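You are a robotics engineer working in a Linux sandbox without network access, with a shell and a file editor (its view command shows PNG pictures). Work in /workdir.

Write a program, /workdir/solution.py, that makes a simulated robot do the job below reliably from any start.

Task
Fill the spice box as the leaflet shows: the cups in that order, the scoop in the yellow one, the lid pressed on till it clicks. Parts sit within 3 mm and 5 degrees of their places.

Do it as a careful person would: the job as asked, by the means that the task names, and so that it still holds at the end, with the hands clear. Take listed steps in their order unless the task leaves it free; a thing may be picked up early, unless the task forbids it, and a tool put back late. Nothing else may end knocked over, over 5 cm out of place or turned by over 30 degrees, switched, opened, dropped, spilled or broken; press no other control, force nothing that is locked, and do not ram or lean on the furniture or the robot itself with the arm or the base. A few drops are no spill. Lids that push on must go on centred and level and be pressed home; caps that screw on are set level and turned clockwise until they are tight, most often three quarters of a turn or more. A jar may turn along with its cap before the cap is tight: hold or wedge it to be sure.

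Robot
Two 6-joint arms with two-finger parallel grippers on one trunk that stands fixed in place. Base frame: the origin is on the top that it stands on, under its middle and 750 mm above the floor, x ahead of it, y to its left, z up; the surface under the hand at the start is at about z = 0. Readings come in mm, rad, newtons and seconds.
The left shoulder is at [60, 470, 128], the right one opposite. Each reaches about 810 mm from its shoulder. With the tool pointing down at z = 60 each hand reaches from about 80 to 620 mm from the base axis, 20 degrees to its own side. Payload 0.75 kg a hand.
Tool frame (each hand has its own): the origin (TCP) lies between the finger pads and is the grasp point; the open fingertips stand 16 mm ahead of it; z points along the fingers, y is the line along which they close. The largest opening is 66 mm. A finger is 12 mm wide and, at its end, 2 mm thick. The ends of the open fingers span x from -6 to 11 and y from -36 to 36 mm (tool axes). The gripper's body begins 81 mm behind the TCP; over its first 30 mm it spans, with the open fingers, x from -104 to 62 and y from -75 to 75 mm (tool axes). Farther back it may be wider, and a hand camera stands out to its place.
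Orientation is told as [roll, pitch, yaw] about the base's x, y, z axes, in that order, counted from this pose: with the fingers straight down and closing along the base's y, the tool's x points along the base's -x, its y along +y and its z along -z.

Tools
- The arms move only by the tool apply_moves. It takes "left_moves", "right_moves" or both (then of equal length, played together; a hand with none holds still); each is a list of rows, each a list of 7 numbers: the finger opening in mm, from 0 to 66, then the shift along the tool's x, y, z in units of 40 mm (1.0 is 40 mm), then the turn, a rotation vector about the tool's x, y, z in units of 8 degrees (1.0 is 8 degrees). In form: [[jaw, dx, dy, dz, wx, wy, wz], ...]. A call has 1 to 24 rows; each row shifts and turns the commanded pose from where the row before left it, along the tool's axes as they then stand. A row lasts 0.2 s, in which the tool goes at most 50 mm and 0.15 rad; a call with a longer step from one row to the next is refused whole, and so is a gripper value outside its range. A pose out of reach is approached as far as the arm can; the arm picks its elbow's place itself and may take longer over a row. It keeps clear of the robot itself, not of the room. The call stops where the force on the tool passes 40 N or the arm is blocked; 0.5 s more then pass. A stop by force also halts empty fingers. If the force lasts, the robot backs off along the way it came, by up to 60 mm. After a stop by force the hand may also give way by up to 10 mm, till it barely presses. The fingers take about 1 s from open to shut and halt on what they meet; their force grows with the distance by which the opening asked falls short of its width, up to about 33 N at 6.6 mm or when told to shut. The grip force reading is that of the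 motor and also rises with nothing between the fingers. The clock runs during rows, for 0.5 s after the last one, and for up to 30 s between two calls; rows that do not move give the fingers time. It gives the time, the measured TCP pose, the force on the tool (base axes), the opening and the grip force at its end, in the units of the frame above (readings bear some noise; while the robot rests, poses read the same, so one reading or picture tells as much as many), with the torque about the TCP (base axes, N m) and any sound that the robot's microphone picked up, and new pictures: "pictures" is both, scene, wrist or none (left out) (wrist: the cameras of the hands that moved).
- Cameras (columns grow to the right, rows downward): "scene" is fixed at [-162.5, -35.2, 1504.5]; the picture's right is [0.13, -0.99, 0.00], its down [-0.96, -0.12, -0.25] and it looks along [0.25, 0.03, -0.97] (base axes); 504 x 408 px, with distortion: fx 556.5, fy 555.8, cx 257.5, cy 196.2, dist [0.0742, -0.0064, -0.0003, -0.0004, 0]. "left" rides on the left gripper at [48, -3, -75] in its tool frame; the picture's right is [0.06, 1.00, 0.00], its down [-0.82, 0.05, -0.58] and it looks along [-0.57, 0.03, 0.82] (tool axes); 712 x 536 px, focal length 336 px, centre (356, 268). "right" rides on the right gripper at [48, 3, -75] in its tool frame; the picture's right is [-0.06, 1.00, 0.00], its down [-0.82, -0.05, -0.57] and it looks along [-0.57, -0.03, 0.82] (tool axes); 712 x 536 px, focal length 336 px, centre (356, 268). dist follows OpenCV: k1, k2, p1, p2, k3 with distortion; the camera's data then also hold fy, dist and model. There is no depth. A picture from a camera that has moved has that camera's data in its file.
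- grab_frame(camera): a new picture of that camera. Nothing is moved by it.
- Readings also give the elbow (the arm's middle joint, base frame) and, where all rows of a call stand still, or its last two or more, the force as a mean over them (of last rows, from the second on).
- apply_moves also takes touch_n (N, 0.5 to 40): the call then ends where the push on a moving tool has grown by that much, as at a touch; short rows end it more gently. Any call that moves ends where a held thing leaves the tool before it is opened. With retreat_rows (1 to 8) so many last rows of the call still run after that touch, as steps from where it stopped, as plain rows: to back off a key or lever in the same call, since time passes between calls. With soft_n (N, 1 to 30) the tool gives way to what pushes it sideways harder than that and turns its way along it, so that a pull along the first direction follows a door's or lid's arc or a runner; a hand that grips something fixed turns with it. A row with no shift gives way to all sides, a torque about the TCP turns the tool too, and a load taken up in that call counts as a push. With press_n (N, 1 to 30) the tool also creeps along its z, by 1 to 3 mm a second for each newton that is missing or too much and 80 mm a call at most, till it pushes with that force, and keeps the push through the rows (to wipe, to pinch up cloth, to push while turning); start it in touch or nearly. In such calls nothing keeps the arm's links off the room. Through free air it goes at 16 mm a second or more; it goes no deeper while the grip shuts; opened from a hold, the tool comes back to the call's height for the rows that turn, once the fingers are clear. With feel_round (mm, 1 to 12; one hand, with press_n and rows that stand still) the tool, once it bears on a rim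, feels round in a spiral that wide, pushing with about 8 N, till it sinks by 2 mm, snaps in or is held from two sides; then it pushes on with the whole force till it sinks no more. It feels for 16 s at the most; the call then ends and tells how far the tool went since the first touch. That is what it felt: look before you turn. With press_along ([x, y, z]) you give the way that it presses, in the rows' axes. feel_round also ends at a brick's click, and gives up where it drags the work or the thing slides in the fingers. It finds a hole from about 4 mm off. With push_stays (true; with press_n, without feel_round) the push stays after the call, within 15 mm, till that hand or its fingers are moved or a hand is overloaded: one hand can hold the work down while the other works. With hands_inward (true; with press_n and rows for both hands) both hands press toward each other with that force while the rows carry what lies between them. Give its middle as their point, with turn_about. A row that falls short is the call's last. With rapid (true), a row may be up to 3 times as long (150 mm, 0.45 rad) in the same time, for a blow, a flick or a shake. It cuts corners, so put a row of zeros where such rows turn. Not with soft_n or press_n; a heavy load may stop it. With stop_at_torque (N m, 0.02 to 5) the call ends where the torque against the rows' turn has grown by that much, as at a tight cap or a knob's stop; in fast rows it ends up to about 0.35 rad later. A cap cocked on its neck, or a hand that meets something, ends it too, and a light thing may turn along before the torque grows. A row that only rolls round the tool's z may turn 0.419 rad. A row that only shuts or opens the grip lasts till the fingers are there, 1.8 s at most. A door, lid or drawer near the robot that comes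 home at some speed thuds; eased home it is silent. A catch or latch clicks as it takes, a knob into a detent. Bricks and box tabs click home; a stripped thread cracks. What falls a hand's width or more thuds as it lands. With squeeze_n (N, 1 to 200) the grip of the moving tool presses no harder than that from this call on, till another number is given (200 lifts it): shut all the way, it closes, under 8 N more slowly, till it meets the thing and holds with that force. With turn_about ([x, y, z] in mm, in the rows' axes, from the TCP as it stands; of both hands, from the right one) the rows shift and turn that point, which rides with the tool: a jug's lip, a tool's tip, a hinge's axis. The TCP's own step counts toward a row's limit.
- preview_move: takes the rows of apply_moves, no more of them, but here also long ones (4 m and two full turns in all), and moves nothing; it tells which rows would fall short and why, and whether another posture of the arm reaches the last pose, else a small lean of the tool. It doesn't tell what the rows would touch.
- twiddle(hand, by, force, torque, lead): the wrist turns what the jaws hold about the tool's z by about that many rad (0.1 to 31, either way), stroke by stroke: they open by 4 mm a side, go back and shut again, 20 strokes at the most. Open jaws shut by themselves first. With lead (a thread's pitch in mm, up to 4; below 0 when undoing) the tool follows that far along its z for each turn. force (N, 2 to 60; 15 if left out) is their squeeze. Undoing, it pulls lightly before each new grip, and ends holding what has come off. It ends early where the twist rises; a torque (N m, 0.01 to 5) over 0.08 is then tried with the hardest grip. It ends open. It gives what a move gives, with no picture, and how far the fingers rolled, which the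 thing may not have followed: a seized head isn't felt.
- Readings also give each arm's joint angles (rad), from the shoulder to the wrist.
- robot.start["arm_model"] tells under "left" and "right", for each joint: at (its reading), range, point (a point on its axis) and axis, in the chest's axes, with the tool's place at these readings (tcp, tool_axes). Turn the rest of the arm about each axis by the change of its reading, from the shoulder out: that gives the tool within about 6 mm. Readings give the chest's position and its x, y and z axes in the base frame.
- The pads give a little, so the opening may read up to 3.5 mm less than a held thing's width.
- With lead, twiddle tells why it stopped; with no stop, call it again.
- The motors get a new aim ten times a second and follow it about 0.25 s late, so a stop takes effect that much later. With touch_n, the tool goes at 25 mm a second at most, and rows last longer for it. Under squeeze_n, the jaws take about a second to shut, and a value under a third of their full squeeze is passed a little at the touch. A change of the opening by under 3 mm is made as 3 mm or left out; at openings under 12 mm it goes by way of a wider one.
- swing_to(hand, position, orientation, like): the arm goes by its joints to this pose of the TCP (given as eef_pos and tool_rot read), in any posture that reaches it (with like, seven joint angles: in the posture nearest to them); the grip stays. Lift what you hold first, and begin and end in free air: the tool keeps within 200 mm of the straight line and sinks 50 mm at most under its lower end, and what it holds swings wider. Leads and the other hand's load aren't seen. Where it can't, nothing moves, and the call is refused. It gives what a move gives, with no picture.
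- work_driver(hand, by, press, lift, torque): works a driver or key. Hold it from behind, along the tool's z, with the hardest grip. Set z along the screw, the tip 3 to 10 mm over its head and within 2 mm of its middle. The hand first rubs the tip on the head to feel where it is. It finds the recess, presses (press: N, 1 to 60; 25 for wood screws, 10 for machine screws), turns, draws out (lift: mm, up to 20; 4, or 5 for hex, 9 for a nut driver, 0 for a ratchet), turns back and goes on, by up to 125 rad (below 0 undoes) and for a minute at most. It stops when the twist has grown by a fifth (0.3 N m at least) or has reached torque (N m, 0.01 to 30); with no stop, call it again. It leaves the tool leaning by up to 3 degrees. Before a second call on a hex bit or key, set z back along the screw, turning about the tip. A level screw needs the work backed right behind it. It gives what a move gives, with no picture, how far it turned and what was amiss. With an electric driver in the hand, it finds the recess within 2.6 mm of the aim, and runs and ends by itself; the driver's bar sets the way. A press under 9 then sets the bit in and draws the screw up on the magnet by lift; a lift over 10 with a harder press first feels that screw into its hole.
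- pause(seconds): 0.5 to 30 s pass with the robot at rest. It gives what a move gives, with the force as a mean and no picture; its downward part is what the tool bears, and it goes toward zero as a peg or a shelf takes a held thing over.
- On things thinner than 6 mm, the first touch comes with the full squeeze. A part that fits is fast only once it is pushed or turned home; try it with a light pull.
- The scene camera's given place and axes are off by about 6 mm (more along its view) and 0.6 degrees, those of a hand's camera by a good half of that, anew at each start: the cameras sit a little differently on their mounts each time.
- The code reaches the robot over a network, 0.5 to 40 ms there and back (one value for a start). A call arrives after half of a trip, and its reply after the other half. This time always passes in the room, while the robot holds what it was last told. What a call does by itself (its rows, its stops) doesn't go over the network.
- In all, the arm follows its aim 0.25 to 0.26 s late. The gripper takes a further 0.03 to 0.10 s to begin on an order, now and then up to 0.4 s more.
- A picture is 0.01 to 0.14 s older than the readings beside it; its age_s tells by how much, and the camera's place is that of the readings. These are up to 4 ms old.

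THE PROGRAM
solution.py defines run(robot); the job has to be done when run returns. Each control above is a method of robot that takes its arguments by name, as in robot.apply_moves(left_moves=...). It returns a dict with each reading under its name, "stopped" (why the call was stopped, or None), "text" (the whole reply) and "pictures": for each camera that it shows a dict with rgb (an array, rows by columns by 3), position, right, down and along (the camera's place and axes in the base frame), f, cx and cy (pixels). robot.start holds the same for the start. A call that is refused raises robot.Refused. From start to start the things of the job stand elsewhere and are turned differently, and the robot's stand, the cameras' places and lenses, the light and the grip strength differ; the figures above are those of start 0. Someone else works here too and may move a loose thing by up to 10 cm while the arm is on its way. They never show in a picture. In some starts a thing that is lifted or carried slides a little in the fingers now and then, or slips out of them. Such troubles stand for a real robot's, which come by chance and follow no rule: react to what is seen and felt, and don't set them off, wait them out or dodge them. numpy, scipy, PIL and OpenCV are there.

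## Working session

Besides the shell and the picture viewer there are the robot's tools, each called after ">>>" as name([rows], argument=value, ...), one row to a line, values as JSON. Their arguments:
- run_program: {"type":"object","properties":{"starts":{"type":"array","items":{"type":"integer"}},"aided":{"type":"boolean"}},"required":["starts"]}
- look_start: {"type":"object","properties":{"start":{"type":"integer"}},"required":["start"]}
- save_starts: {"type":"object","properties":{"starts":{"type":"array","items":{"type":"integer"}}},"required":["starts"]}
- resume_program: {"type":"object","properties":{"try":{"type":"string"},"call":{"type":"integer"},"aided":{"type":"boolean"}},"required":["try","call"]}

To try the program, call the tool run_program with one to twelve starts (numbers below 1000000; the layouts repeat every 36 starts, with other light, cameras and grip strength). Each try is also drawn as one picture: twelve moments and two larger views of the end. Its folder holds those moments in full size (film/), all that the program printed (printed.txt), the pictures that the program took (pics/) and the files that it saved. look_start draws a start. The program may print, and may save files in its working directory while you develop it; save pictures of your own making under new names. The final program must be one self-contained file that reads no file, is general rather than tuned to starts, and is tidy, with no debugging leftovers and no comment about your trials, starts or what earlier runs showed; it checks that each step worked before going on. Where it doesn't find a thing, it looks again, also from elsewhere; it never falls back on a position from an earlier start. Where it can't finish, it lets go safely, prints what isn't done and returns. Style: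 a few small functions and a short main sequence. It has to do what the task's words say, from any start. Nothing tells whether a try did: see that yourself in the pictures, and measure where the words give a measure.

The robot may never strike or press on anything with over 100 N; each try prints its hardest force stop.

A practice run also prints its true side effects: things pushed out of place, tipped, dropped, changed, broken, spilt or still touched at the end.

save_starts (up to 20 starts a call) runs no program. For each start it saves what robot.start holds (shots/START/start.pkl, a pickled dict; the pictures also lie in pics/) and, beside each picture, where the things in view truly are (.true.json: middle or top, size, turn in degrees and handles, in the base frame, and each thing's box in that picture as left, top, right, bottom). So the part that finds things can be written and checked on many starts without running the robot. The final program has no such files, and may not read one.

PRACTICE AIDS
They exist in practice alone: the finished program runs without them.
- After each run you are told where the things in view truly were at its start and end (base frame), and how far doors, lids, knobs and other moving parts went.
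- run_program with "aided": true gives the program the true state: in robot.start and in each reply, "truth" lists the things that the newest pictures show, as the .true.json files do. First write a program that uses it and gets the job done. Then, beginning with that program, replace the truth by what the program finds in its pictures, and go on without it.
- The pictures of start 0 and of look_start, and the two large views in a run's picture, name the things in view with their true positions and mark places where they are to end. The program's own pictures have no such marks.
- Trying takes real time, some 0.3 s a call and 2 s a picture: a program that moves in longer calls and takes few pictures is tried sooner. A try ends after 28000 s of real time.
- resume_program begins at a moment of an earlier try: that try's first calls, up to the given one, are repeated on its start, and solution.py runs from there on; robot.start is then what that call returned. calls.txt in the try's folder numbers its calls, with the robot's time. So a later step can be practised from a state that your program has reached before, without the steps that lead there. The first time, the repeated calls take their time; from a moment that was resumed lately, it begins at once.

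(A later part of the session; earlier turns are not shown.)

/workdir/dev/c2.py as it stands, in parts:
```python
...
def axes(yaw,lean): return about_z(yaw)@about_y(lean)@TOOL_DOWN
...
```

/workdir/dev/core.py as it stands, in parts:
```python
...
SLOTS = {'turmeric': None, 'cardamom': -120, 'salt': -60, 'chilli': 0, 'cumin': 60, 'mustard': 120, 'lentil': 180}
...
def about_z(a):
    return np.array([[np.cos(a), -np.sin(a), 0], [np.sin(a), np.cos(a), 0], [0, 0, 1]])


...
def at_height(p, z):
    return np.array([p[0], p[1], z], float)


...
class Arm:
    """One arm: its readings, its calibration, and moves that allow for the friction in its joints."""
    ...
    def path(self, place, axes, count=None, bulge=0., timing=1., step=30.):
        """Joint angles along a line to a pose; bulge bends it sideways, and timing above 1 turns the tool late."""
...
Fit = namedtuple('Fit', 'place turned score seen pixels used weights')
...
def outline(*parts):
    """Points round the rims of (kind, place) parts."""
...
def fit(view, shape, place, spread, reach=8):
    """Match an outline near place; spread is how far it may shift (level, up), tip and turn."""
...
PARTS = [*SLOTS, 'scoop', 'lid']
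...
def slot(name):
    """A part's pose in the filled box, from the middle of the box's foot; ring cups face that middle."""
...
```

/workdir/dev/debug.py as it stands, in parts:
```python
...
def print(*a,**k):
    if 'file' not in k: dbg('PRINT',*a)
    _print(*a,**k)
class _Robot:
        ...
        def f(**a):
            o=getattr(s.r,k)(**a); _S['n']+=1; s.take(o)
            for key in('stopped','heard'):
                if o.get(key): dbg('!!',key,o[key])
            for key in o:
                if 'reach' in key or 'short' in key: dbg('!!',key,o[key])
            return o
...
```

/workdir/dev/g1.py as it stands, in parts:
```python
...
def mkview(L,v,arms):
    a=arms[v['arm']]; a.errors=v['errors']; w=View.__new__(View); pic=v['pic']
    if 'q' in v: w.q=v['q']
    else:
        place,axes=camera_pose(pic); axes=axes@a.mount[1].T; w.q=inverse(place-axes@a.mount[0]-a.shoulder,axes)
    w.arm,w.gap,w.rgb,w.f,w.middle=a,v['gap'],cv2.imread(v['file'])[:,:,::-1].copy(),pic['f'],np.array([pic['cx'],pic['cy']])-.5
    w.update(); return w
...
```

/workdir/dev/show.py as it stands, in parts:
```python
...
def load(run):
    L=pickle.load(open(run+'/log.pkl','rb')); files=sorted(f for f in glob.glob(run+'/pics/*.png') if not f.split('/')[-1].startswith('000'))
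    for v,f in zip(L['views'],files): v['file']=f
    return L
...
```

View /workdir/runs/016_start1/film.png

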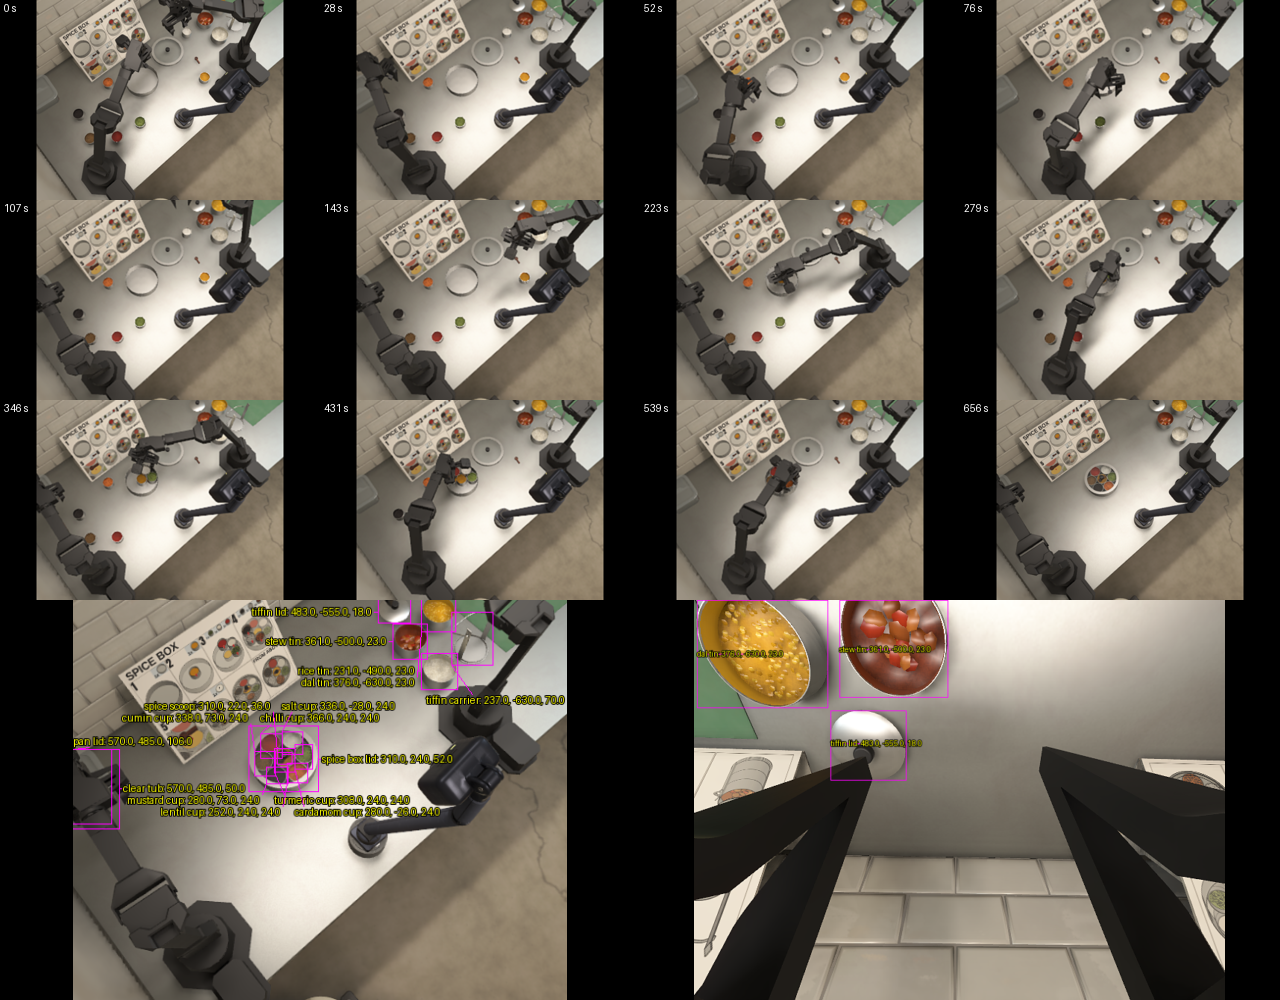

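```bash
cd /workdir && awk '/put_in chilli/,/put_in cumin/' runs/016_start1/out.txt | cut -c1-190 | tail -48; for s in 3 5; do echo == $s; grep -E "PRINT|!!|END|Error|press |plan" runs/016_start$s/out.txt | cut -c1-210; done
```

```text
 360 #209    note nothing
 360 #209    fit 48 reach 12 at [148.37 319.81   1.28] shift [-0.1  -0.08  1.28] tilt [0. 0. 0.] score 0.58 seen 1.00
 362 #210    follow ~ l 2 [147.9 319.6  65.8] e [ 0.5 -0.4  0.4] x [-5  5  1  3 -3 -9] -++--+ F [1.9, -0.4, 4.9]
 363 #211    follow ~ l 2 [147.2 321.2  57.5] e [-1.2 -0.  -0.3] x [-3  4 -1  1 -5 -5] -+++-+ F [1.1, -1.1, 5.6]
 364 #212    follow ~ l 2 [148.3 319.6  49.8] e [ 0.7 -0.2  0.2] x [ 2  5  1 -2 -4 -2] -+++-+ F [0.9, -1.1, 5.9]
 366 #213    follow ~ l 2 [148.7 320.7  44.5] e [ 0.   0.9 -1. ] x [-6  0  1  1 -2 -5] +++--+ F [1.0, -2.0, 4.7]
 366 #213    glide True miss [ 0.7  0.6 -0.9] tilt [ 0.3  0.2 -0.7]
 367 #214    grip (0, 20) gap 54.5 17.9 [148.6 320.8  44.4] F [-0.3, 0.2, 5.8]
 369 #215   follow  l 8 [148.1 323.5 109.6] e [-2.4  1.2 -0.8] x [-5  3 -7 -1 -1  2] +--++- F [1.8, 0.4, -6.8]
 377 #217   follow  l 22 [366.2  28.6 108.4] e [-2.6  0.6 -1.9] x [-2  2 -8  3 -3 -2] -+-+-+ F [-5.9, 10.3, -2.1]
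 378 #218   follow  l 3 [365.1  26.9  99.1] e [-1.7 -1.1 -0.3] x [ 2  1 -2  1 -7  4] -+++-- F [1.9, -2.2, 4.5]
 378 #218   > line_up chilli
 379 #220    look view 39 left
 379 #220    fit 48 reach 20 at [363.81  26.46  55.44] shift [-0.33 -0.8   1.08] tilt [-2.4  0.8  0. ] score 0.72 seen 0.75
 379 #220    fit 240 reach 14 at [307.93  27.03   1.35] shift [-1.02  1.05  1.35] tilt [-0.3  0.1  0. ] score 0.67 seen 0.47
 380 #221    follow  l 2 [363.7  27.5  96.1] e [-2.5 -1.  -2.5] x [  1   4 -14   2   4   2] -+-+++ F [-6.5, 13.7, -3.5]
 382 #223    look view 40 left
 382 #223    fit 48 reach 20 at [363.24  28.76  53.01] shift [0.47 0.08 0.02] tilt [ 0.3 -0.5  0. ] score 0.73 seen 0.75
 382 #223    fit 240 reach 14 at [308.28  26.96   1.98] shift [ 0.35 -0.08  1.98] tilt [-0.3 -0.1  0. ] score 0.64 seen 0.47
 383 #224   follow ~ l 2 [366.8  25.7  96. ] e [ 0.3  0.5 -0.3] x [ 0  0 -7  6 -1 -3] ++--++ F [-8.2, 13.1, -3.3]
 384 #225   follow ~ l 2 [368.4  25.7  91.9] e [1.  1.4 1.9] x [-3  0 -1  6 -4 -3] ++++-- F [1.3, -2.9, 4.2]
 385 #226   follow ~ l 2 [366.9  26.5  89.8] e [-0.4  0.4 -2. ] x [-3 -3 -3  3 -2 -1] ++--+- F [-6.7, 13.1, -2.9]
 386 #227   follow ~ l 2 [366.9  25.9  85.9] e [0.2 0.2 2.1] x [-3  0 -1  2 -4  3] ++++-- F [1.6, -3.8, 3.1]
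 387 #228   follow ~ l 2 [366.7  25.8  83. ] e [0.1 0.  0.7] x [-3  3 -5  1  0  3] ++++-- F [1.4, -2.0, 3.9]
 387 #228   glide True miss [ 0.2 -0.2  0.7] tilt [-0.4 -0.4 -0.3]
 389 #229   follow ~ l 2 [366.1  26.6  75. ] e [-1.  -0.2  0. ] x [-2  4 -6  2 -3  1] ++++-- F [1.0, -1.2, 3.0]
 390 #230   follow ~ l 2 [366.6  25.3  67.4] e [ 0.6 -0.3  0.4] x [-3  2 -2  5 -6 -4] ++++-- F [1.6, -2.3, 3.7]
 391 #231   follow ~ l 2 [366.6  25.9  58.9] e [ 0.1 -0.  -0.5] x [-3  3 -4  4 -1  1] ++++-- F [0.6, -1.9, 3.3]
 392 #232   follow ~ l 2 [366.4  25.3  50.6] e [ 0.2 -0.4 -0.3] x [-2  3 -6  5  2  1] ++++-- F [0.8, -3.2, 4.2]
 393 #233   follow ~ l 2 [367.5  26.3  49.5] e [ 0.1  0.9 -1. ] x [-2  1 -6 -1  3  3] +++++- F [0.8, -0.9, 2.2]
 394 #234   follow ~ l 2 [367.   26.9  49.2] e [-0.8  0.9 -0.4] x [-4  1 -8 -2  1  0] ++--+- F [0.5, 1.0, 3.8]
 396 #235   follow ~ l 2 [366.1  24.8  49.4] e [ 0.6 -0.4  0.2] x [-5  1 -5  5  2  3] -+++-- F [2.9, -1.7, 3.7]
 397 #236   follow ~ l 2 [366.   24.7  49.5] e [ 0.7 -0.8  0.2] x [-2  1 -6  0  6  3] -++++- F [0.7, 0.1, 1.9]
 398 #237   follow ~ l 2 [366.1  25.1  49.2] e [ 0.3 -0.1 -0.3] x [-1  1 -8 -3  9  6] -++++- F [4.9, -7.7, 5.9]
 398 #237   glide True miss [ 0.1 -0.4 -0.5] tilt [0.  0.3 0.4]
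 399 #238   grip (60.1,) gap 60.5 0.2 [366.2  26.1  49.5] F [0.0, 1.4, 3.9]
 401 #239   follow  l 7 [365.4  27.3 104.2] e [-1.5 -0.1 -0.8] x [-1  2 -4  3 -2 -1] ----++ F [-0.2, 1.3, -5.8]
 402 #240   grip (66,) gap 66.0 0.0 [365.6  26.8 105.5] F [1.6, -2.6, -4.9]
 403 #242   look view 41 left
 403 #242   fit 288 reach 14 at [308.15  26.94  -0.22] shift [-0.13 -0.02 -0.22] tilt [-0.1 -0.1  0. ] score 0.45 seen 0.80
 403 #242   fit 96 reach 6 at [309.05  27.1    0.47] shift [0.9  0.16 0.7 ] tilt [0. 0. 0.] score 0.62 seen 0.61
 403 #242   fit 48 reach 12 at [308.22  27.98   5.23] shift [-1.03  0.17  0.76] tilt [0. 0. 0.] score 0.67 seen 1.00
 403 #242   fit 48 reach 12 at [278.61 -21.01   6.09] shift [-2.15  0.37  1.61] tilt [0. 0. 0.] score 0.83 seen 1.00
 403 #242   fit 48 reach 12 at [333.98 -25.14   5.72] shift [-3.73 -2.73  1.25] tilt [0. 0. 0.] score 0.79 seen 0.52
 403 #242   fit 48 reach 12 at [365.53  26.95   4.5 ] shift [-0.77 -0.15  0.02] tilt [0. 0. 0.] score 0.70 seen 1.00
 403 #242   inspect turm[-0.8  0.9] card[-1.8  1.5] salt[-3.7 -2.7] chil[-0.8 -0.1] 
           TRUE turm[0. 1. 0.] card[-1.4  1.6  0. ] salt[-2.6 -2.4  0. ] chil[-0.2  0.   0. ]
 403 #242  > put_in cumin
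== 3
 155 #88   plan turmeric cost 2.7 right lean 24 flip False yaws [105. 135.] from [  34. -302.    0.] to [311. -22.   4.]
 238 #130   plan turmeric cost 0.0 right lean 0 flip False yaws [60. 60.] from [310. -21.   4.] to [312. -22.   4.]
 270 #158   plan cardamom cost 2.7 left lean 24 flip False yaws [210.  60.] from [411. 221.   0.] to [283. -71.   4.]
 331 #199   plan salt cost 0.1 right lean 0 flip False yaws [ 60. 120.] from [ 282. -170.    0.] to [339. -72.   4.]
 379 #234   plan salt cost 0.1 right lean 0 flip False yaws [120. 120.] from [338. -73.   4.] to [339. -72.   4.]
 406 #259   plan chilli cost 0.2 right lean 0 flip False yaws [ 30. 180.] from [138.  29.   0.] to [369. -22.   4.]
 466 #305   plan cumin cost 0.1 left lean 0 flip False yaws [300. 240.] from [258. 126.   0.] to [340.  28.   4.]
 523 #345   plan mustard cost 0.0 left lean 0 flip False yaws [285. 300.] from [ 89. 175.   0.] to [282.  28.   4.]
 576 #387   plan mustard cost 0.0 left lean 0 flip False yaws [300. 300.] from [282.  25.   4.] to [281.  27.   4.]
 603 #412   plan lentil cost 0.1 left lean 0 flip False yaws [  0. 360.] from [387. 358.   0.] to [253. -22.   4.]
 643 #442   plan scoop cost 0.1 right lean 0 flip True yaws [14. 90.] from [ 145. -154.    0.] to [310. -23.  31.]
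 696 #478   plan lid cost 0.0 right lean 0 flip False yaws [ 0. 60.] from [ 387. -367.    0.] to [311. -23.  34.]
 732 #503    press 6  [311.1 -22.1  69.7] F [7.4, 13.4, 14.6] [1073.5  645.  1147.4  -57.4 1393.    -1.4]
 733 #504    press 9  [310.9 -22.6  69.4] F [8.0, 14.4, 15.3] [1073.4  637.4 1162.   -57.7 1378.8   -2.9]
 734 #505    press 12  [310.7 -23.1  68.4] F [8.1, 13.3, 15.8] [1073.2  631.6 1175.6  -57.7 1364.9   -2.6]
 736 #506    !! heard snap
 736 #506    press 15 snap [310.3 -24.2  65.9] F [9.3, 16.2, 17.1] [1072.9  623.2 1198.7  -57.7 1341.8   -4.3]
 737 #507    press 0  [310.3 -24.2  66. ] F [4.4, 8.7, 9.3] [1073.4  621.1 1202.3  -59.1 1337.9   -4.6]
 746 #511  END turm[ 0. -1.  0.] card[-0.4  0.6  0. ] salt[-0.6 -0.4  0. ] chil[-0.2  0.   0. ] cumi[ 1.4 -0.6  0. ] must[-1.4  0.4  0. ] lent[-0.8 -0.   0. ] scoo[ 0. -2.  0.] yaw -90 lid[0. 0. 0.]
== 5
 154 #88   plan turmeric cost 0.1 left lean 0 flip False yaws [300. 300.] from [293. 143.   0.] to [311. -25.   4.]
 192 #92   plan turmeric cost 0.0 left lean 0 flip False yaws [315. 300.] from [333. 195.   0.] to [310. -24.   4.]
 237 #129   plan cardamom cost 2.6 left lean 24 flip False yaws [285.  60.] from [198. 156.   0.] to [281. -75.   4.]
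 279 #161   plan salt cost 15.9 right lean 24 flip True yaws [105. 300.] from [  47. -323.    0.] to [339. -74.   4.]
 338 #199   plan salt cost 0.1 right lean 0 flip False yaws [120. 120.] from [340. -74.   4.] to [338. -74.   4.]
 369 #222   plan chilli cost 2.6 left lean 24 flip False yaws [300. 180.] from [190. 293.   0.] to [366. -26.   4.]
 420 #258   plan cumin cost 1.5 left lean 12 flip False yaws [180. 240.] from [435. 246.   0.] to [338.  25.   4.]
 458 #287   plan mustard cost 0.0 left lean 0 flip False yaws [285. 300.] from [162.  75.   0.] to [282.  24.   4.]
 501 #322   plan lentil cost 0.2 left lean 0 flip False yaws [210. 360.] from [397. 139.   0.] to [253. -25.   4.]
 547 #355   plan scoop cost 0.0 right lean 0 flip True yaws [77. 90.] from [ 209. -173.    0.] to [309. -26.  31.]
 596 #389   plan lid cost 0.0 right lean 0 flip False yaws [15. 60.] from [ 362. -283.    0.] to [310. -27.  34.]
 638 #421    press 6  [308.  -25.6  73.3] F [3.5, 3.3, 10.7] [1084.   578.  1226.6  -42.  1298.5  -23.9]
 639 #422    press 9  [307.8 -25.6  73. ] F [6.9, 9.5, 15.0] [1084.   576.7 1230.1  -41.3 1294.4  -25.9]
 640 #423    press 12  [307.5 -25.7  72.6] F [3.5, 5.0, 12.5] [1084.   576.3 1232.1  -40.3 1292.7  -24.7]
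 642 #424    press 15  [306.9 -26.9  70.2] F [3.7, 2.0, 10.6] [1083.7  576.  1240.8  -39.5 1287.5  -24.1]
 643 #425    press 18  [306.2 -28.2  67.5] F [5.3, 7.2, 15.2] [1083.8  576.2 1249.7  -40.  1282.4  -22.6]
 645 #426    !! heard snap
 645 #426    press 21 snap [305.5 -30.   64.4] F [4.2, 4.1, 16.4] [1082.4  577.8 1257.8  -37.6 1280.6  -22.6]
 646 #427    press 0  [305.6 -30.1  64.4] F [3.8, 3.7, 6.7] [1082.1  577.7 1257.7  -37.7 1280.7  -22.7]
 655 #431  END turm[-1. -1.  0.] card[-0.4 -1.4  0. ] salt[-0.6 -0.4  0. ] chil[0.8 0.  0. ] cumi[0.4 0.4 0. ] must[ 0.6 -0.6  0. ] lent[-0.8 -1.   0. ] scoo[ 0. -2.  0.] yaw -90 lid[0. 0. 0.]
```

```bash
cd /workdir && for s in 3 5; do awk '/put_in scoop/,/put_in lid/' runs/016_start$s/out.txt | cut -c1-170 | grep -v "fit 48" | tail -32; done; python3 - <<'E'
import pickle,numpy as np
for s in (1,14,3,5):
    L=pickle.load(open(f'/workdir/runs/016_start{s}/log.pkl','rb'))
    print(s,[(v['n'],v['truth']['scoop']['centre'],v['truth']['box']['centre'][:2],v['truth']['box']['yaw']) for v in L['views'][-6:]])
print(L['views'][-1]['truth']['scoop'])
E
```

```text
 664 #454    glide True miss [0.3 0.2 0.1] tilt [ 0.1 -0.2 -0.1]
 666 #455    grip (0, 20) gap 6.8 28.3 [ 138.1 -156.5   16.5] F [0.4, 2.4, 5.8]
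 668 #456   follow  r 8 [ 137.7 -159.5   82.9] e [-2.9 -0.3 -1.6] x [ -1   6 -13   4   7   1] +---++ F [1.2, -1.5, -7.0]
 673 #457   follow  r 18 [308.5 -33.4  82.3] e [-2.8 -0.  -2.2] x [  0   5 -16   0   6   1] ++-++- F [-6.1, -11.2, -1.7]
 674 #458   follow  r 3 [309.1 -31.9  70.8] e [-1.2  0.2 -0.7] x [-1 -1  0  3 -5  0] ++++-- F [1.5, 1.4, 3.0]
 674 #458   > line_up scoop
 675 #460    look view 67 right
 675 #460    fit 432 reach 14 at [311.76 -22.6    0.54] shift [-1.54 -1.13  0.54] tilt [0.1 0.  0. ] score 0.54 seen 0.46
 676 #461   follow ~ r 2 [310.2 -31.7  69.3] e [-1.7  0.8 -1.2] x [ -2   3 -13   0   3   6] ++--+- F [-7.3, -13.2, -1.2]
 678 #462   follow ~ r 2 [312.1 -30.5  68.6] e [ 0.3 -0.3 -0.6] x [-2 -1 -9  1 -1  6] ++--+- F [-6.9, -12.8, -2.4]
 679 #463   follow ~ r 2 [312.3 -30.1  64. ] e [ 0.7 -0.3  1.4] x [-2  2 -9  2  2  6] ++++-- F [0.6, 1.3, 2.9]
 680 #464   follow ~ r 2 [312.3 -30.1  59.3] e [ 0.7 -0.3  1.3] x [ -2   7 -14   3  10   4] ++++-- F [2.1, 2.7, 4.0]
 681 #465   follow ~ r 2 [310.6 -30.5  52.8] e [-0.5  1.  -1.3] x [ -2   3 -12  -1   6   5] ++++-- F [-0.3, -0.8, 3.4]
 682 #466   follow ~ r 2 [311.8 -30.9  51.5] e [-0.3 -0.2 -1.3] x [ -2   0 -11   0   5   4] +++--- F [-0.2, 1.0, 3.6]
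 683 #467   follow ~ r 2 [311.4 -31.4  52.6] e [-1.1 -0.1 -1.6] x [ -2   0 -17   1   8   4] ++-++- F [-6.0, -12.5, -1.4]
 684 #468   follow ~ r 2 [312.2 -30.1  53.7] e [ 0.5 -0.2  1.1] x [ -2   0 -12   2   4   4] ++-+-- F [-2.5, -6.8, -0.4]
 684 #468   glide True miss [ 0.4  0.4 -0.5] tilt [ 0.3  0.6 -0.4]
 685 #469   follow ~ r 2 [312.8 -29.3  51.3] e [ 1.6 -0.4  2.6] x [-2  0 -3  3 -1  4] ++++-- F [1.6, 2.6, 4.2]
 686 #470   follow ~ r 2 [310.8 -30.5  48.5] e [-0.5  0.8 -2.8] x [ -1   0 -13  -2  11   7] +++++- F [1.7, 5.1, 2.0]
 688 #471   follow ~ r 2 [311.7 -31.5  48. ] e [-0.8 -0.4 -0.5] x [ -2   0 -14   0   8   6] +++--- F [3.8, 5.8, 7.1]
 689 #472   follow ~ r 2 [311.7 -31.4  48. ] e [-0.8 -0.4  0. ] x [ -2   0 -14   2   4   5] ++++-- F [0.1, -1.0, 3.8]
 690 #473   follow ~ r 2 [311.6 -31.1  47.9] e [-0.6 -0.1 -0.1] x [ -2   0 -14   4   1   4] ++++-- F [-1.6, -3.7, 3.3]
 690 #473   glide True miss [-0.2 -0.6 -0.8] tilt [ 0.4  0.5 -0.4]
 691 #474   grip (12.7,) gap 13.0 0.1 [311.7 -30.9  47.8] F [-1.1, -1.9, 2.0]
 693 #475   follow  r 7 [309.6 -33.3 104.1] e [-3.1  0.7 -0.9] x [ -1   6 -13  -1   0   5] +--++- F [-0.8, -2.9, -5.9]
 695 #476   grip (66,) gap 66.1 0.0 [309.6 -32.8 106.5] F [4.5, 7.6, -2.2]
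 696 #478   look view 68 right
 696 #478   fit 432 reach 14 at [311.44 -22.78   0.43] shift [-0.32 -0.18  0.43] tilt [-0.3  0.1  0. ] score 0.61 seen 0.80
 696 #478   fit 96 reach 6 at [311.33 -22.43   1.14] shift [-0.11  0.34  0.71] tilt [0. 0. 0.] score 0.57 seen 0.61
 696 #478   inspect turm[-0.9 -0.4] card[-0.2  0.9] salt[-0.4  0.7] chil[-0.4  0.5] cumi[ 0.9 -0.4] must[-1.3  0.5] lent[-0.3 -0.2] scoo[ 0.2 -1.1] yaw -89.4 
           TRUE turm[-1.  0.  0.] card[-1.4  0.6  0. ] salt[-1.6  0.6  0. ] chil[-0.2  0.   0. ] cumi[ 0.4 -0.6  0. ] must[-1.4  0.4  0. ] lent[-0.8 -0.   0. ] scoo[ 0. -
 696 #478  > put_in lid
 567 #366    follow ~ r 2 [ 206.3 -178.3   28.1] e [ 1.   0.3 -0.4] x [-4  1  7  3  1 -2] +++--- F [1.9, 2.2, 4.4]
 568 #367    follow ~ r 2 [ 205.2 -180.2   19.9] e [-0.7  0.6 -0.3] x [-4  2  5  0  0  3] +++--- F [1.3, 2.2, 5.2]
 569 #368    follow ~ r 2 [ 205.7 -180.1   16.7] e [-0.5  0.1 -0.8] x [-2 -1  5 -4 -1  3] +++--- F [0.1, 0.8, 4.3]
 569 #368    glide True miss [-0.3 -0.4 -0.8] tilt [ 0.   0.2 -0.3]
 571 #369    grip (0, 20) gap 6.9 25.3 [ 206.2 -180.6   16.1] F [-1.7, -2.3, 3.4]
 573 #370   follow  r 8 [ 205.5 -180.7   85.1] e [-0.4  0.6  1. ] x [-4  3  0  3 -3  2] +---+- F [0.1, -1.3, -6.5]
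 576 #371   follow  r 14 [308.2 -35.9  84.1] e [-1.4  0.2  0.1] x [ 1  3 -5 -4 -1  1] -+-++- F [-8.1, -12.4, -2.5]
 578 #372   follow  r 4 [310.7 -34.6  72.9] e [ 0.9 -1.4  1.9] x [ 3 -1  8 -1 -6  3] -++--- F [2.1, 3.0, 4.0]
 578 #372   > line_up scoop
 579 #374    look view 58 right
 579 #374    fit 432 reach 14 at [309.42 -26.7    0.15] shift [ 0.38 -0.8   0.15] tilt [0.  0.4 0. ] score 0.41 seen 0.48
 580 #375   follow ~ r 2 [309.2 -35.4  71.7] e [-0.   0.3 -0.9] x [ 3 -1  4 -2 -1  3] -++++- F [-0.5, -1.9, 1.8]
 581 #376   follow ~ r 2 [309.6 -34.9  67.9] e [ 0.8 -0.1  2.1] x [  3  -2  13  -2 -10   3] -+++-- F [2.0, 4.1, 3.5]
 582 #377   follow ~ r 2 [308.7 -35.8  61.2] e [-0.5  0.6 -0.7] x [ 3  0  8 -3 -6  3] -+++-- F [2.2, 3.0, 3.4]
 584 #378   follow ~ r 2 [309.2 -36.3  56.3] e [-0.6 -0.1  1.1] x [ 3  3  6 -3 -7  3] -++--- F [1.5, 2.6, 4.2]
 585 #379   follow ~ r 2 [309.7 -35.2  51.9] e [ 0.4 -0.  -1.3] x [ 2  0  7 -2 -6  1] -++--- F [1.4, 3.3, 4.3]
 585 #379   glide True miss [ 0.2  0.4 -1.3] tilt [-0.1 -0.   0.1]
 586 #380   follow ~ r 2 [310.  -35.   48.4] e [ 0.9 -0.2  0.8] x [  3  -2  13  -2 -10   1] -++--- F [2.2, 3.1, 4.0]
 587 #381   follow ~ r 2 [309.3 -36.2  46.2] e [-0.6 -0.2 -2.2] x [ 4 -2  4 -4  0  3] -++++- F [0.4, 0.6, 5.7]
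 588 #382   follow ~ r 2 [309.1 -36.6  46.4] e [-1.1 -0.2 -1.3] x [ 4 -1  0 -4  1  3] -+-++- F [-4.8, -8.4, -0.7]
 589 #383   follow ~ r 2 [309.  -36.8  47. ] e [-1.3 -0.1 -0.6] x [ 4 -2 -1 -3 -3  3] -+-++- F [-2.4, -5.5, 0.9]
 590 #384   follow ~ r 2 [309.4 -35.5  47.1] e [0.1 0.2 0.1] x [ 3 -2  0 -1 -4  3] -+-+-- F [-5.7, -10.3, -1.2]
 590 #384   glide True miss [-0.1  0.1 -0.5] tilt [-0.3 -0.   0.1]
 591 #385   grip (12.7,) gap 12.9 0.2 [309.1 -34.9  47.1] F [-6.2, -10.9, -0.6]
 593 #386   follow  r 7 [310.2 -35.5 104.9] e [-0.  -1.2 -0.1] x [ 4  0 -1 -4  1  8] ---++- F [-1.1, -1.2, -6.3]
 595 #387   grip (66,) gap 65.7 0.0 [309.8 -35.3 107.5] F [2.3, 4.9, -3.3]
 596 #389   look view 59 right
 596 #389   fit 432 reach 14 at [309.73 -26.69   0.51] shift [0.31 0.   0.51] tilt [0.2 0.4 0. ] score 0.56 seen 0.79
 596 #389   fit 96 reach 6 at [309.   -26.33   0.33] shift [-0.73  0.36 -0.19] tilt [0. 0. 0.] score 0.47 seen 0.62
 596 #389   inspect turm[-1.8  0. ] card[-0.  -0.3] salt[-0.5  0.4] chil[0.6 0.3] cumi[0.8 0.1] must[ 1.2 -0. ] lent[-0.3 -0.4] scoo[ 0.6 -0.7] yaw -90.5 
           TRUE turm[-1. -1.  0.] card[-0.4 -1.4  0. ] salt[-0.6 -0.4  0. ] chil[-0.2  0.   0. ] cumi[-0.6  0.4  0. ] must[-0.4 -0.6  0. ] lent[-1.8 -1.   0. ] scoo[ 0. -
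 596 #389  > put_in lid
1 [(361, [205.0, -295.0, 5.0], [310.0, 25.0], -90.0), (371, [311.0, 22.0, 58.0], [310.0, 25.0], -90.0), (381, [311.0, 24.0, 36.0], [310.0, 25.0], -90.0), (384, [311.0, 24.0, 36.0], [310.0, 25.0], -90.0), (387, [311.0, 24.0, 36.0], [310.0, 25.0], -90.0), (398, [311.0, 24.0, 36.0], [310.0, 25.0], -90.0)]
14 [(371, [147.0, -252.0, 5.0], [311.0, 25.0], -90.0), (382, [311.0, 20.0, 60.0], [311.0, 25.0], -90.0), (394, [311.0, 24.0, 36.0], [311.0, 25.0], -90.0), (397, [311.0, 24.0, 36.0], [311.0, 25.0], -90.0), (400, [311.0, 24.0, 36.0], [311.0, 25.0], -90.0), (411, [311.0, 24.0, 36.0], [311.0, 25.0], -90.0)]
3 [(450, [144.0, -156.0, 5.0], [311.0, -25.0], -90.0), (460, [308.0, -27.0, 59.0], [311.0, -25.0], -90.0), (478, [311.0, -26.0, 36.0], [311.0, -25.0], -90.0), (481, [311.0, -26.0, 36.0], [311.0, -25.0], -90.0), (484, [311.0, -26.0, 36.0], [311.0, -25.0], -90.0), (495, [311.0, -26.0, 36.0], [311.0, -25.0], -90.0)]
5 [(363, [211.0, -173.0, 5.0], [311.0, -25.0], -90.0), (374, [312.0, -26.0, 62.0], [311.0, -25.0], -90.0), (389, [311.0, -27.0, 36.0], [311.0, -25.0], -90.0), (392, [311.0, -27.0, 36.0], [311.0, -25.0], -90.0), (395, [311.0, -27.0, 36.0], [311.0, -25.0], -90.0), (410, [311.0, -27.0, 36.0], [311.0, -25.0], -90.0)]
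{'name': 'spice scoop', 'centre': [311.0, -27.0, 36.0], 'size': [44.0, 20.0, 10.0], 'yaw': -90.0, 'tilt': 0, 'foot_top_z': [31.0, 41.0]}
```

```bash
cd /workdir && cat dev/g1.py; ls runs/016_start1 runs/016_start1/pics | head -20; du -sh runs; df -h . | tail -1
```

```text
import sys,pickle,types; sys.path.insert(0,'/workdir/dev')
from show import *
import core
np.set_printoptions(precision=1,suppress=True,linewidth=200)
def mkview(L,v,arms):
    a=arms[v['arm']]; a.errors=v['errors']; w=View.__new__(View); pic=v['pic']
    if 'q' in v: w.q=v['q']
    else:
        place,axes=camera_pose(pic); axes=axes@a.mount[1].T; w.q=inverse(place-axes@a.mount[0]-a.shoulder,axes)
    w.arm,w.gap,w.rgb,w.f,w.middle=a,v['gap'],cv2.imread(v['file'])[:,:,::-1].copy(),pic['f'],np.array([pic['cx'],pic['cy']])-.5
    w.update(); return w
def inspections(run):
    L=load('/workdir/runs/'+run); arms={n:Arm(types.SimpleNamespace(start=L['start']),n) for n in('left','right')}
    for v in L['views']:
        if v['gap']<60: continue
        T={n:np.array(t['centre'][:2]) for n,t in v['truth'].items()}
        F=[f for f in v['fits'] if f[3] in(14,) and f[2][0]<3 and len(f[0][0])>=96]
        if not F or 'box' not in T: continue
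        w=mkview(L,v,arms); box=at_height(F[0][4][0],0); D=[]
        for n in SLOTS:
            if n in T and apart(T[n],T['box'])<70:
                m=fit(w,outline(('cup',np.zeros(3))),box+at_height(T[n]-T['box'],4),(1.5,1,0,0),8)
                if m.score>.5 and m.seen>.6: D.append(m.place-at_height(T[n]-T['box'],4))
        if len(D)>=2: yield v,w,np.mean(D,0)
if __name__=='__main__':
  for run in sys.argv[1:]:
    last=None
    for v,w,c in inspections(run):
        if last is not None and np.linalg.norm(w.place-last)<12: continue
        last=w.place
        look=at_height(w.axes[:,2],0); R=about_z(-np.arctan2(look[1],look[0])); out=[]
        for sp in((1,.3,0,0),(1,2,0,0)):
            m=fit(w,outline(('box',np.zeros(3))),c,sp,5); out.append('%s %.2f/%.2f'%(R@(m.place-c),m.score,m.seen))
        sh=outline(('box',np.zeros(3))); rays=w.rays(m.pixels)@w.axes.T; P=w.place+rays*(45.3+c[2]-w.place[2])/rays[:,2:]-c; P=P@R.T
        ang=np.degrees(np.arctan2(P[:,1],P[:,0])); r=np.hypot(P[:,0],P[:,1])
        print(v['n'],v['arm'][0],'eye',(R@(w.place-c)).round(),'z %.1f'%c[2],*out,'r far/side/near',*['%.1f'%np.median(r[k]) if k.sum()>3 else '-' for k in(abs(ang)<45,(abs(ang)>60)&(abs(ang)<120),abs(ang)>135)])
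runs/016_start1:
calls.txt
film
film.png
log.pkl
out.txt
pics
printed.txt
solution.py

runs/016_start1/pics:
000_left.json
000_left.png
000_right.json
000_right.png
000_scene.json
000_scene.png
007_left.json
007_left.png
012_left.json
1.5G	runs
/dev/vda        252G  3.2G   78G   4% /
```

```bash
cd /workdir && cat > dev/h1.py <<'E'
import sys; sys.path.insert(0,'/workdir/dev')
from g1 import *
from collections import defaultdict
def cases(run):
    L=load('/workdir/runs/'+run); arms={n:Arm(types.SimpleNamespace(start=L['start']),n) for n in('left','right')}
    for v in L['views']:
        F=[f for f in v['fits'] if f[3]==14 and f[2][0]<3 and len(f[0][0])>=96]
        if v['gap']<60 or not F or 'box' not in v['truth']: continue
        T={n:np.array(t['centre'][:2])-v['truth']['box']['centre'][:2] for n,t in v['truth'].items()}
        T={n:t for n,t in T.items() if n in PARTS and np.hypot(*t)<70}
        yield v,mkview(L,v,arms),Fit(*F[0][4]),T
if __name__=='__main__':
  E=defaultdict(list)
  for run in sys.argv[1:]:
    for v,w,joint,T in cases(run):
        names=[n for n in T if n in SLOTS]
        if len(names)<3: continue
        look=at_height(w.axes[:,2],0); R=about_z(-np.arctan2(look[1],look[0]))[:2,:2]
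        for tag,zr,zc in(('now',1,.7),('z0',0,0),('zc0',1,0),('small',.3,.3)):
            rim=fit(w,outline(('box',np.zeros(3))),joint.place,(1,zr,0,0),6)
            for n in names:
                m=fit(w,outline(('cup',np.zeros(3))),rim.place+slot(n).place,(2,zc,0,0),12)
                e=R@((m.place-rim.place)[:2]-T[n]); E[tag].append([*e,m.seen,m.score])
                if tag=='z0': E['joint'].append([*R@((m.place-joint.place)[:2]-T[n]),m.seen,m.score])
  for tag,e in E.items():
    e=np.array(e); print(tag,len(e))
    for lo,hi in((0,.45),(.45,.6),(.6,.8),(.8,1.1)):
        k=(e[:,2]>=lo)&(e[:,2]<hi)
        if k.sum(): print('   seen',lo,k.sum(),'mean %s sd %s max %.1f'%(e[k,:2].mean(0).round(2).tolist(),e[k,:2].std(0).round(2).tolist(),np.hypot(*e[k,:2].T).max()))
E
python3 dev/h1.py 016_start1 016_start14 016_start3 016_start5
```

```text
now 164
   seen 0.45 8 mean [0.12, -0.01] sd [0.58, 0.45] max 1.1
   seen 0.6 44 mean [-0.1, -0.05] sd [0.66, 0.79] max 2.1
   seen 0.8 112 mean [-0.2, 0.05] sd [0.56, 0.73] max 2.6
z0 164
   seen 0.45 8 mean [-0.31, 0.18] sd [0.86, 0.45] max 2.0
   seen 0.6 44 mean [-0.18, -0.1] sd [0.73, 0.88] max 2.2
   seen 0.8 112 mean [-0.33, -0.03] sd [0.63, 0.8] max 2.3
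joint 164
   seen 0.45 8 mean [-0.07, 0.08] sd [0.65, 0.68] max 1.6
   seen 0.6 44 mean [0.11, 0.17] sd [0.73, 0.75] max 2.4
   seen 0.8 112 mean [-0.08, 0.14] sd [0.62, 0.71] max 2.1
zc0 164
   seen 0.45 8 mean [-0.34, -0.07] sd [0.85, 0.5] max 1.6
   seen 0.6 44 mean [-0.16, -0.05] sd [0.69, 0.77] max 2.1
   seen 0.8 112 mean [-0.32, 0.03] sd [0.68, 0.73] max 2.3
small 164
   seen 0.45 8 mean [-0.11, -0.03] sd [0.74, 0.47] max 1.4
   seen 0.6 44 mean [-0.02, -0.12] sd [0.72, 0.82] max 2.0
   seen 0.8 112 mean [-0.21, -0.02] sd [0.57, 0.73] max 2.3
```

```bash
cd /workdir && awk '/put_in lid/,/END/' runs/016_start5/out.txt | cut -c1-170 | tail -46; python3 - <<'E'
import pickle,numpy as np
for s in (1,14,3,5):
    L=pickle.load(open(f'/workdir/runs/016_start{s}/log.pkl','rb'))
    print(s,[(v['n'],v['truth']['lid']['centre'],v['truth']['lid']['tilt'],v['truth']['box']['centre'][:2]) for v in L['views'][-2:]])
E
```

```text
 604 #395    note lid[-4.8  0.4]
 604 #395    fit 192 reach 12 at [ 360.22 -282.59   -1.14] shift [-0.26  0.12 -1.14] tilt [0. 0. 0.] score 0.63 seen 0.57
 606 #396    grip (48.0,) gap 47.7 0.0 [ 360.1 -281.3   68.3] F [-1.4, -0.8, 2.7]
 607 #397    follow ~ r 2 [ 360.5 -281.1   61.6] e [1.1 1.1 1.2] x [-4  1  5 -7 -1  1] +++--+ F [1.0, 2.1, 5.0]
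 608 #398    follow ~ r 2 [ 360.3 -283.    53.5] e [-0.1 -0.4 -0.1] x [-4  2  3 -5  1 -3] +++--+ F [1.6, 1.3, 4.2]
 609 #399    follow ~ r 2 [ 360.3 -282.9   45. ] e [ 0.2  0.1 -0.5] x [-4  0  3 -5  2 -5] +++--+ F [2.0, 1.3, 4.0]
 610 #400    follow ~ r 2 [ 359.6 -283.4   37.8] e [-0.8 -0.   0.3] x [-4  1  3 -5 -2  0] +++--+ F [1.8, 0.9, 4.2]
 612 #401    follow ~ r 2 [ 360.  -283.1   36.4] e [-0.5 -0.3 -1.4] x [-4 -2  2 -3  0 -1] ++-+-+ F [-2.3, -2.8, 2.3]
 613 #402    follow ~ r 2 [ 358.8 -282.5   36.5] e [-1.2  0.8 -1. ] x [-4 -2 -2 -8  2  3] ++-+++ F [-5.6, -3.4, -0.6]
 614 #403    follow ~ r 2 [ 361.1 -283.4   36.6] e [ 0.3 -1.1  0.1] x [-4 -2 -2 -1  2 -4] ++---+ F [-2.4, -2.4, 1.3]
 615 #404    follow ~ r 2 [ 359.7 -282.7   36.7] e [-0.5  0.2  0.1] x [-4 -2 -1 -3 -1  0] ++-+++ F [-5.2, -2.6, -1.2]
 615 #404    glide True miss [-0.5 -0.1 -0.8] tilt [ 0.3  0.2 -0.4]
 617 #405    grip (0, 20) gap 23.4 19.3 [ 359.9 -282.3   36.9] F [-1.5, -3.0, 0.3]
 619 #406   follow  r 8 [ 358.2 -282.2  101. ] e [-1.4  1.  -1.9] x [-1 -3 -3 -3 -1 -1] +--+++ F [-1.1, -1.8, -7.8]
 623 #407   follow  r 14 [308.5 -27.4 100.5] e [-0.9  0.8 -2.4] x [ 0 -1 -6 -4  3 -1] ++-++- F [-7.3, -14.8, -4.4]
 624 #408   follow  r 3 [309.  -25.8  92.7] e [0.7 1.  0.8] x [ 0 -4 10 -4 -9  4] +++--- F [2.6, 3.0, 3.2]
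 624 #408   > line_up lid
 625 #410    look view 62 right
 625 #410    fit 192 reach 20 at [308.27 -25.9   54.5 ] shift [-0.53  0.06 -0.85] tilt [0.1 0.5 0. ] score 0.52 seen 0.44
 625 #410    fit 432 reach 14 at [307.35 -25.69   0.29] shift [-2.38  1.    0.29] tilt [0.1 0.7 0. ] score 0.35 seen 0.62
 626 #411   follow ~ r 2 [308.5 -26.3  86.7] e [ 0.1 -1.   0.4] x [ 2 -3  8 -6 -8  5] +++--- F [2.3, 2.7, 3.3]
 627 #412   follow ~ r 2 [306.9 -25.   81.7] e [0.5 1.3 1. ] x [-3  0  6  0 -3  0] ++++-- F [1.9, 2.1, 4.5]
 628 #413   follow ~ r 2 [307.7 -25.9  75.6] e [-0.  -0.2 -0.2] x [-2  3  1  0  4  0] +++--- F [2.8, 3.2, 4.1]
 628 #413   glide True miss [ 0.3 -0.   0.5] tilt [ 0.2 -0.2 -0.3]
 630 #414   follow ~ r 2 [307.7 -26.4  73.7] e [-0.5 -0.2  1.1] x [-1  5  0  0  1 -1] +++--- F [-3.0, -7.2, 2.8]
 631 #415   follow ~ r 2 [307.7 -26.3  73.6] e [-0.3 -0.4  1. ] x [-1  7  0  2 -1 -1] ++++-- F [-2.5, -8.3, 4.8]
 632 #416   follow ~ r 2 [307.6 -26.2  73.6] e [-0.3 -0.3  1. ] x [-1  9  0  2 -4 -1] ++++-- F [-1.1, -6.0, 5.8]
 633 #417   follow ~ r 2 [307.7 -25.9  73.6] e [ 0.  -0.2  1. ] x [-1 11  1  3 -5 -1] ++++-- F [-0.4, -4.2, 9.0]
 634 #418   follow ~ r 2 [307.7 -25.9  73.6] e [0.  0.1 1. ] x [-1 12  2  3 -6 -1] ++++-- F [-1.2, -3.4, 9.3]
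 635 #419   follow ~ r 2 [307.9 -25.6  73.5] e [ 0.3 -0.   0.9] x [-1 14  1  3 -5 -1] ++++-- F [2.3, 0.7, 13.1]
 636 #420   follow  r 1 [308.  -25.4  73.5] e [ 0.2 -0.1  0.1] x [0 0 0 0 2 0] ++++-- F [5.9, 9.5, 11.2]
 636 #420   glide True miss [0.6 0.6 1. ] tilt [ 0.1 -0.3 -0.2]
 636 #420   > press_home
 638 #421    press 6  [308.  -25.6  73.3] F [3.5, 3.3, 10.7] [1084.   578.  1226.6  -42.  1298.5  -23.9]
 639 #422    press 9  [307.8 -25.6  73. ] F [6.9, 9.5, 15.0] [1084.   576.7 1230.1  -41.3 1294.4  -25.9]
 640 #423    press 12  [307.5 -25.7  72.6] F [3.5, 5.0, 12.5] [1084.   576.3 1232.1  -40.3 1292.7  -24.7]
 642 #424    press 15  [306.9 -26.9  70.2] F [3.7, 2.0, 10.6] [1083.7  576.  1240.8  -39.5 1287.5  -24.1]
 643 #425    press 18  [306.2 -28.2  67.5] F [5.3, 7.2, 15.2] [1083.8  576.2 1249.7  -40.  1282.4  -22.6]
 645 #426    !! heard snap
 645 #426    press 21 snap [305.5 -30.   64.4] F [4.2, 4.1, 16.4] [1082.4  577.8 1257.8  -37.6 1280.6  -22.6]
 646 #427    press 0  [305.6 -30.1  64.4] F [3.8, 3.7, 6.7] [1082.1  577.7 1257.7  -37.7 1280.7  -22.7]
 647 #428   grip (28.5,) gap 28.8 0.1 [306.2 -30.4  64.5] F [3.7, 3.4, 6.5]
 649 #429   follow  r 5 [304.8 -31.3 105.7] e [-1.4  0.8  0.7] x [ 0  6 -7 -3  1 -1] +--++- F [0.5, -0.1, -7.0]
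 650 #430   grip (66,) gap 66.0 0.0 [303.6 -30.4 107.7] F [-1.7, -3.3, -5.3]
 655 #431  follow  r 22 [ 386.5 -442.2  249. ] e [-2.4 -0.7 -1. ] x [ 5  2 -5 -5 -6  8] -+-++- F [-9.7, -0.1, -6.4]
 655 #431  END turm[-1. -1.  0.] card[-0.4 -1.4  0. ] salt[-0.6 -0.4  0. ] chil[0.8 0.  0. ] cumi[0.4 0.4 0. ] must[ 0.6 -0.6  0. ] lent[-0.8 -1.   0. ] scoo[ 0. -2.  0.]
1 [(387, [359.0, -205.0, 18.0], 0, [310.0, 25.0]), (398, [310.0, 24.0, 74.0], 0, [310.0, 25.0])]
14 [(400, [385.0, -210.0, 18.0], 0, [311.0, 25.0]), (411, [310.0, 21.0, 69.0], 0, [311.0, 25.0])]
3 [(484, [384.0, -371.0, 18.0], 0, [311.0, -25.0]), (495, [310.0, -28.0, 72.0], 1, [311.0, -25.0])]
5 [(395, [365.0, -283.0, 18.0], 0, [311.0, -25.0]), (410, [311.0, -25.0, 72.0], 0, [311.0, -25.0])]
```

```bash
cd /workdir && cat dev/show.py; grep -A3 "line_up lid" runs/016_start*/out.txt | cut -c1-170; python3 dev/show.py 016_start5 410 389
```

```text
"""show.py RUN call call ... : pictures taken at these calls, with the matched points"""
import sys,pickle,glob; sys.path.insert(0,'/workdir/dev')
from core import *
def load(run):
    L=pickle.load(open(run+'/log.pkl','rb')); files=sorted(f for f in glob.glob(run+'/pics/*.png') if not f.split('/')[-1].startswith('000'))
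    for v,f in zip(L['views'],files): v['file']=f
    return L
if __name__=='__main__':
    ims=[];run=None
    for a in sys.argv[1:]:
        if '_' in a: run='/workdir/runs/'+a; L=load(run); continue
        v=min(L['views'],key=lambda v:abs(v['n']-int(a))); im=cv2.imread(v['file'])
        for k,(s,p,sp,re,m) in enumerate(v['fits']):
            m=Fit(*m)
            if m.pixels is None or (m.score<.4 and re in(7,14) and sp[0]>=4): continue
            col=[(255,0,255),(0,255,0),(255,255,0),(0,128,255)][k%4]
            for x in m.pixels: cv2.circle(im,(int(round(x[0])),int(round(x[1]))),1,col,-1)
            c=m.pixels.mean(0); cv2.putText(im,'%.2f/%.2f'%(m.score,m.seen),(int(c[0])-30,int(c[1])+12*(k%3)),0,.45,col,1)
        cv2.putText(im,'#%d'%v['n'],(5,525),0,.7,(255,255,255),2); ims.append(im)
    cols=2 if len(ims) in(2,4) else 3 if len(ims)>1 else 1
    while len(ims)%cols: ims.append(ims[0]*0)
    out=np.vstack([np.hstack(ims[i:i+cols]) for i in range(0,len(ims),cols)])
    if cols==3: out=cv2.resize(out,None,fx=.8,fy=.8,interpolation=cv2.INTER_AREA)
    cv2.imwrite('/workdir/pics/show.png',out)
runs/016_start1/out.txt: 626 #396   > line_up lid
runs/016_start1/out.txt- 627 #398    look view 60 right
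runs/016_start1/out.txt- 627 #398    fit 192 reach 20 at [309.45  25.14  57.11] shift [0.42 0.05 0.48] tilt [0.  0.9 0. ] score 0.64 seen 0.36
runs/016_start1/out.txt- 627 #398    fit 432 reach 14 at [307.89  26.23   0.13] shift [-0.96 -0.03  0.13] tilt [0.  0.3 0. ] score 0.53 seen 0.56
--
runs/016_start14/out.txt: 643 #409   > line_up lid
runs/016_start14/out.txt- 644 #411    look view 66 right
runs/016_start14/out.txt- 644 #411    fit 192 reach 20 at [312.37  21.85  51.42] shift [0.52 0.08 0.96] tilt [-0.7  0.2  0. ] score 0.61 seen 0.37
runs/016_start14/out.txt- 644 #411    fit 432 reach 14 at [312.87  26.11  -0.43] shift [-0.12  0.67 -0.43] tilt [-0.3  0.1  0. ] score 0.53 seen 0.56
--
runs/016_start3/out.txt: 721 #493   > line_up lid
runs/016_start3/out.txt- 722 #495    look view 71 right
runs/016_start3/out.txt- 722 #495    fit 192 reach 20 at [311.39 -26.28  53.43] shift [ 0.83 -1.05  1.  ] tilt [ 0.5 -1.2  0. ] score 0.52 seen 0.40
runs/016_start3/out.txt- 722 #495    fit 432 reach 14 at [311.33 -22.49   0.26] shift [-0.11  0.29  0.26] tilt [-0.1  0.2  0. ] score 0.51 seen 0.60
--
runs/016_start5/out.txt: 624 #408   > line_up lid
runs/016_start5/out.txt- 625 #410    look view 62 right
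runs/016_start5/out.txt- 625 #410    fit 192 reach 20 at [308.27 -25.9   54.5 ] shift [-0.53  0.06 -0.85] tilt [0.1 0.5 0. ] score 0.52 seen 0.44
runs/016_start5/out.txt- 625 #410    fit 432 reach 14 at [307.35 -25.69   0.29] shift [-2.38  1.    0.29] tilt [0.1 0.7 0. ] score 0.35 seen 0.62
```

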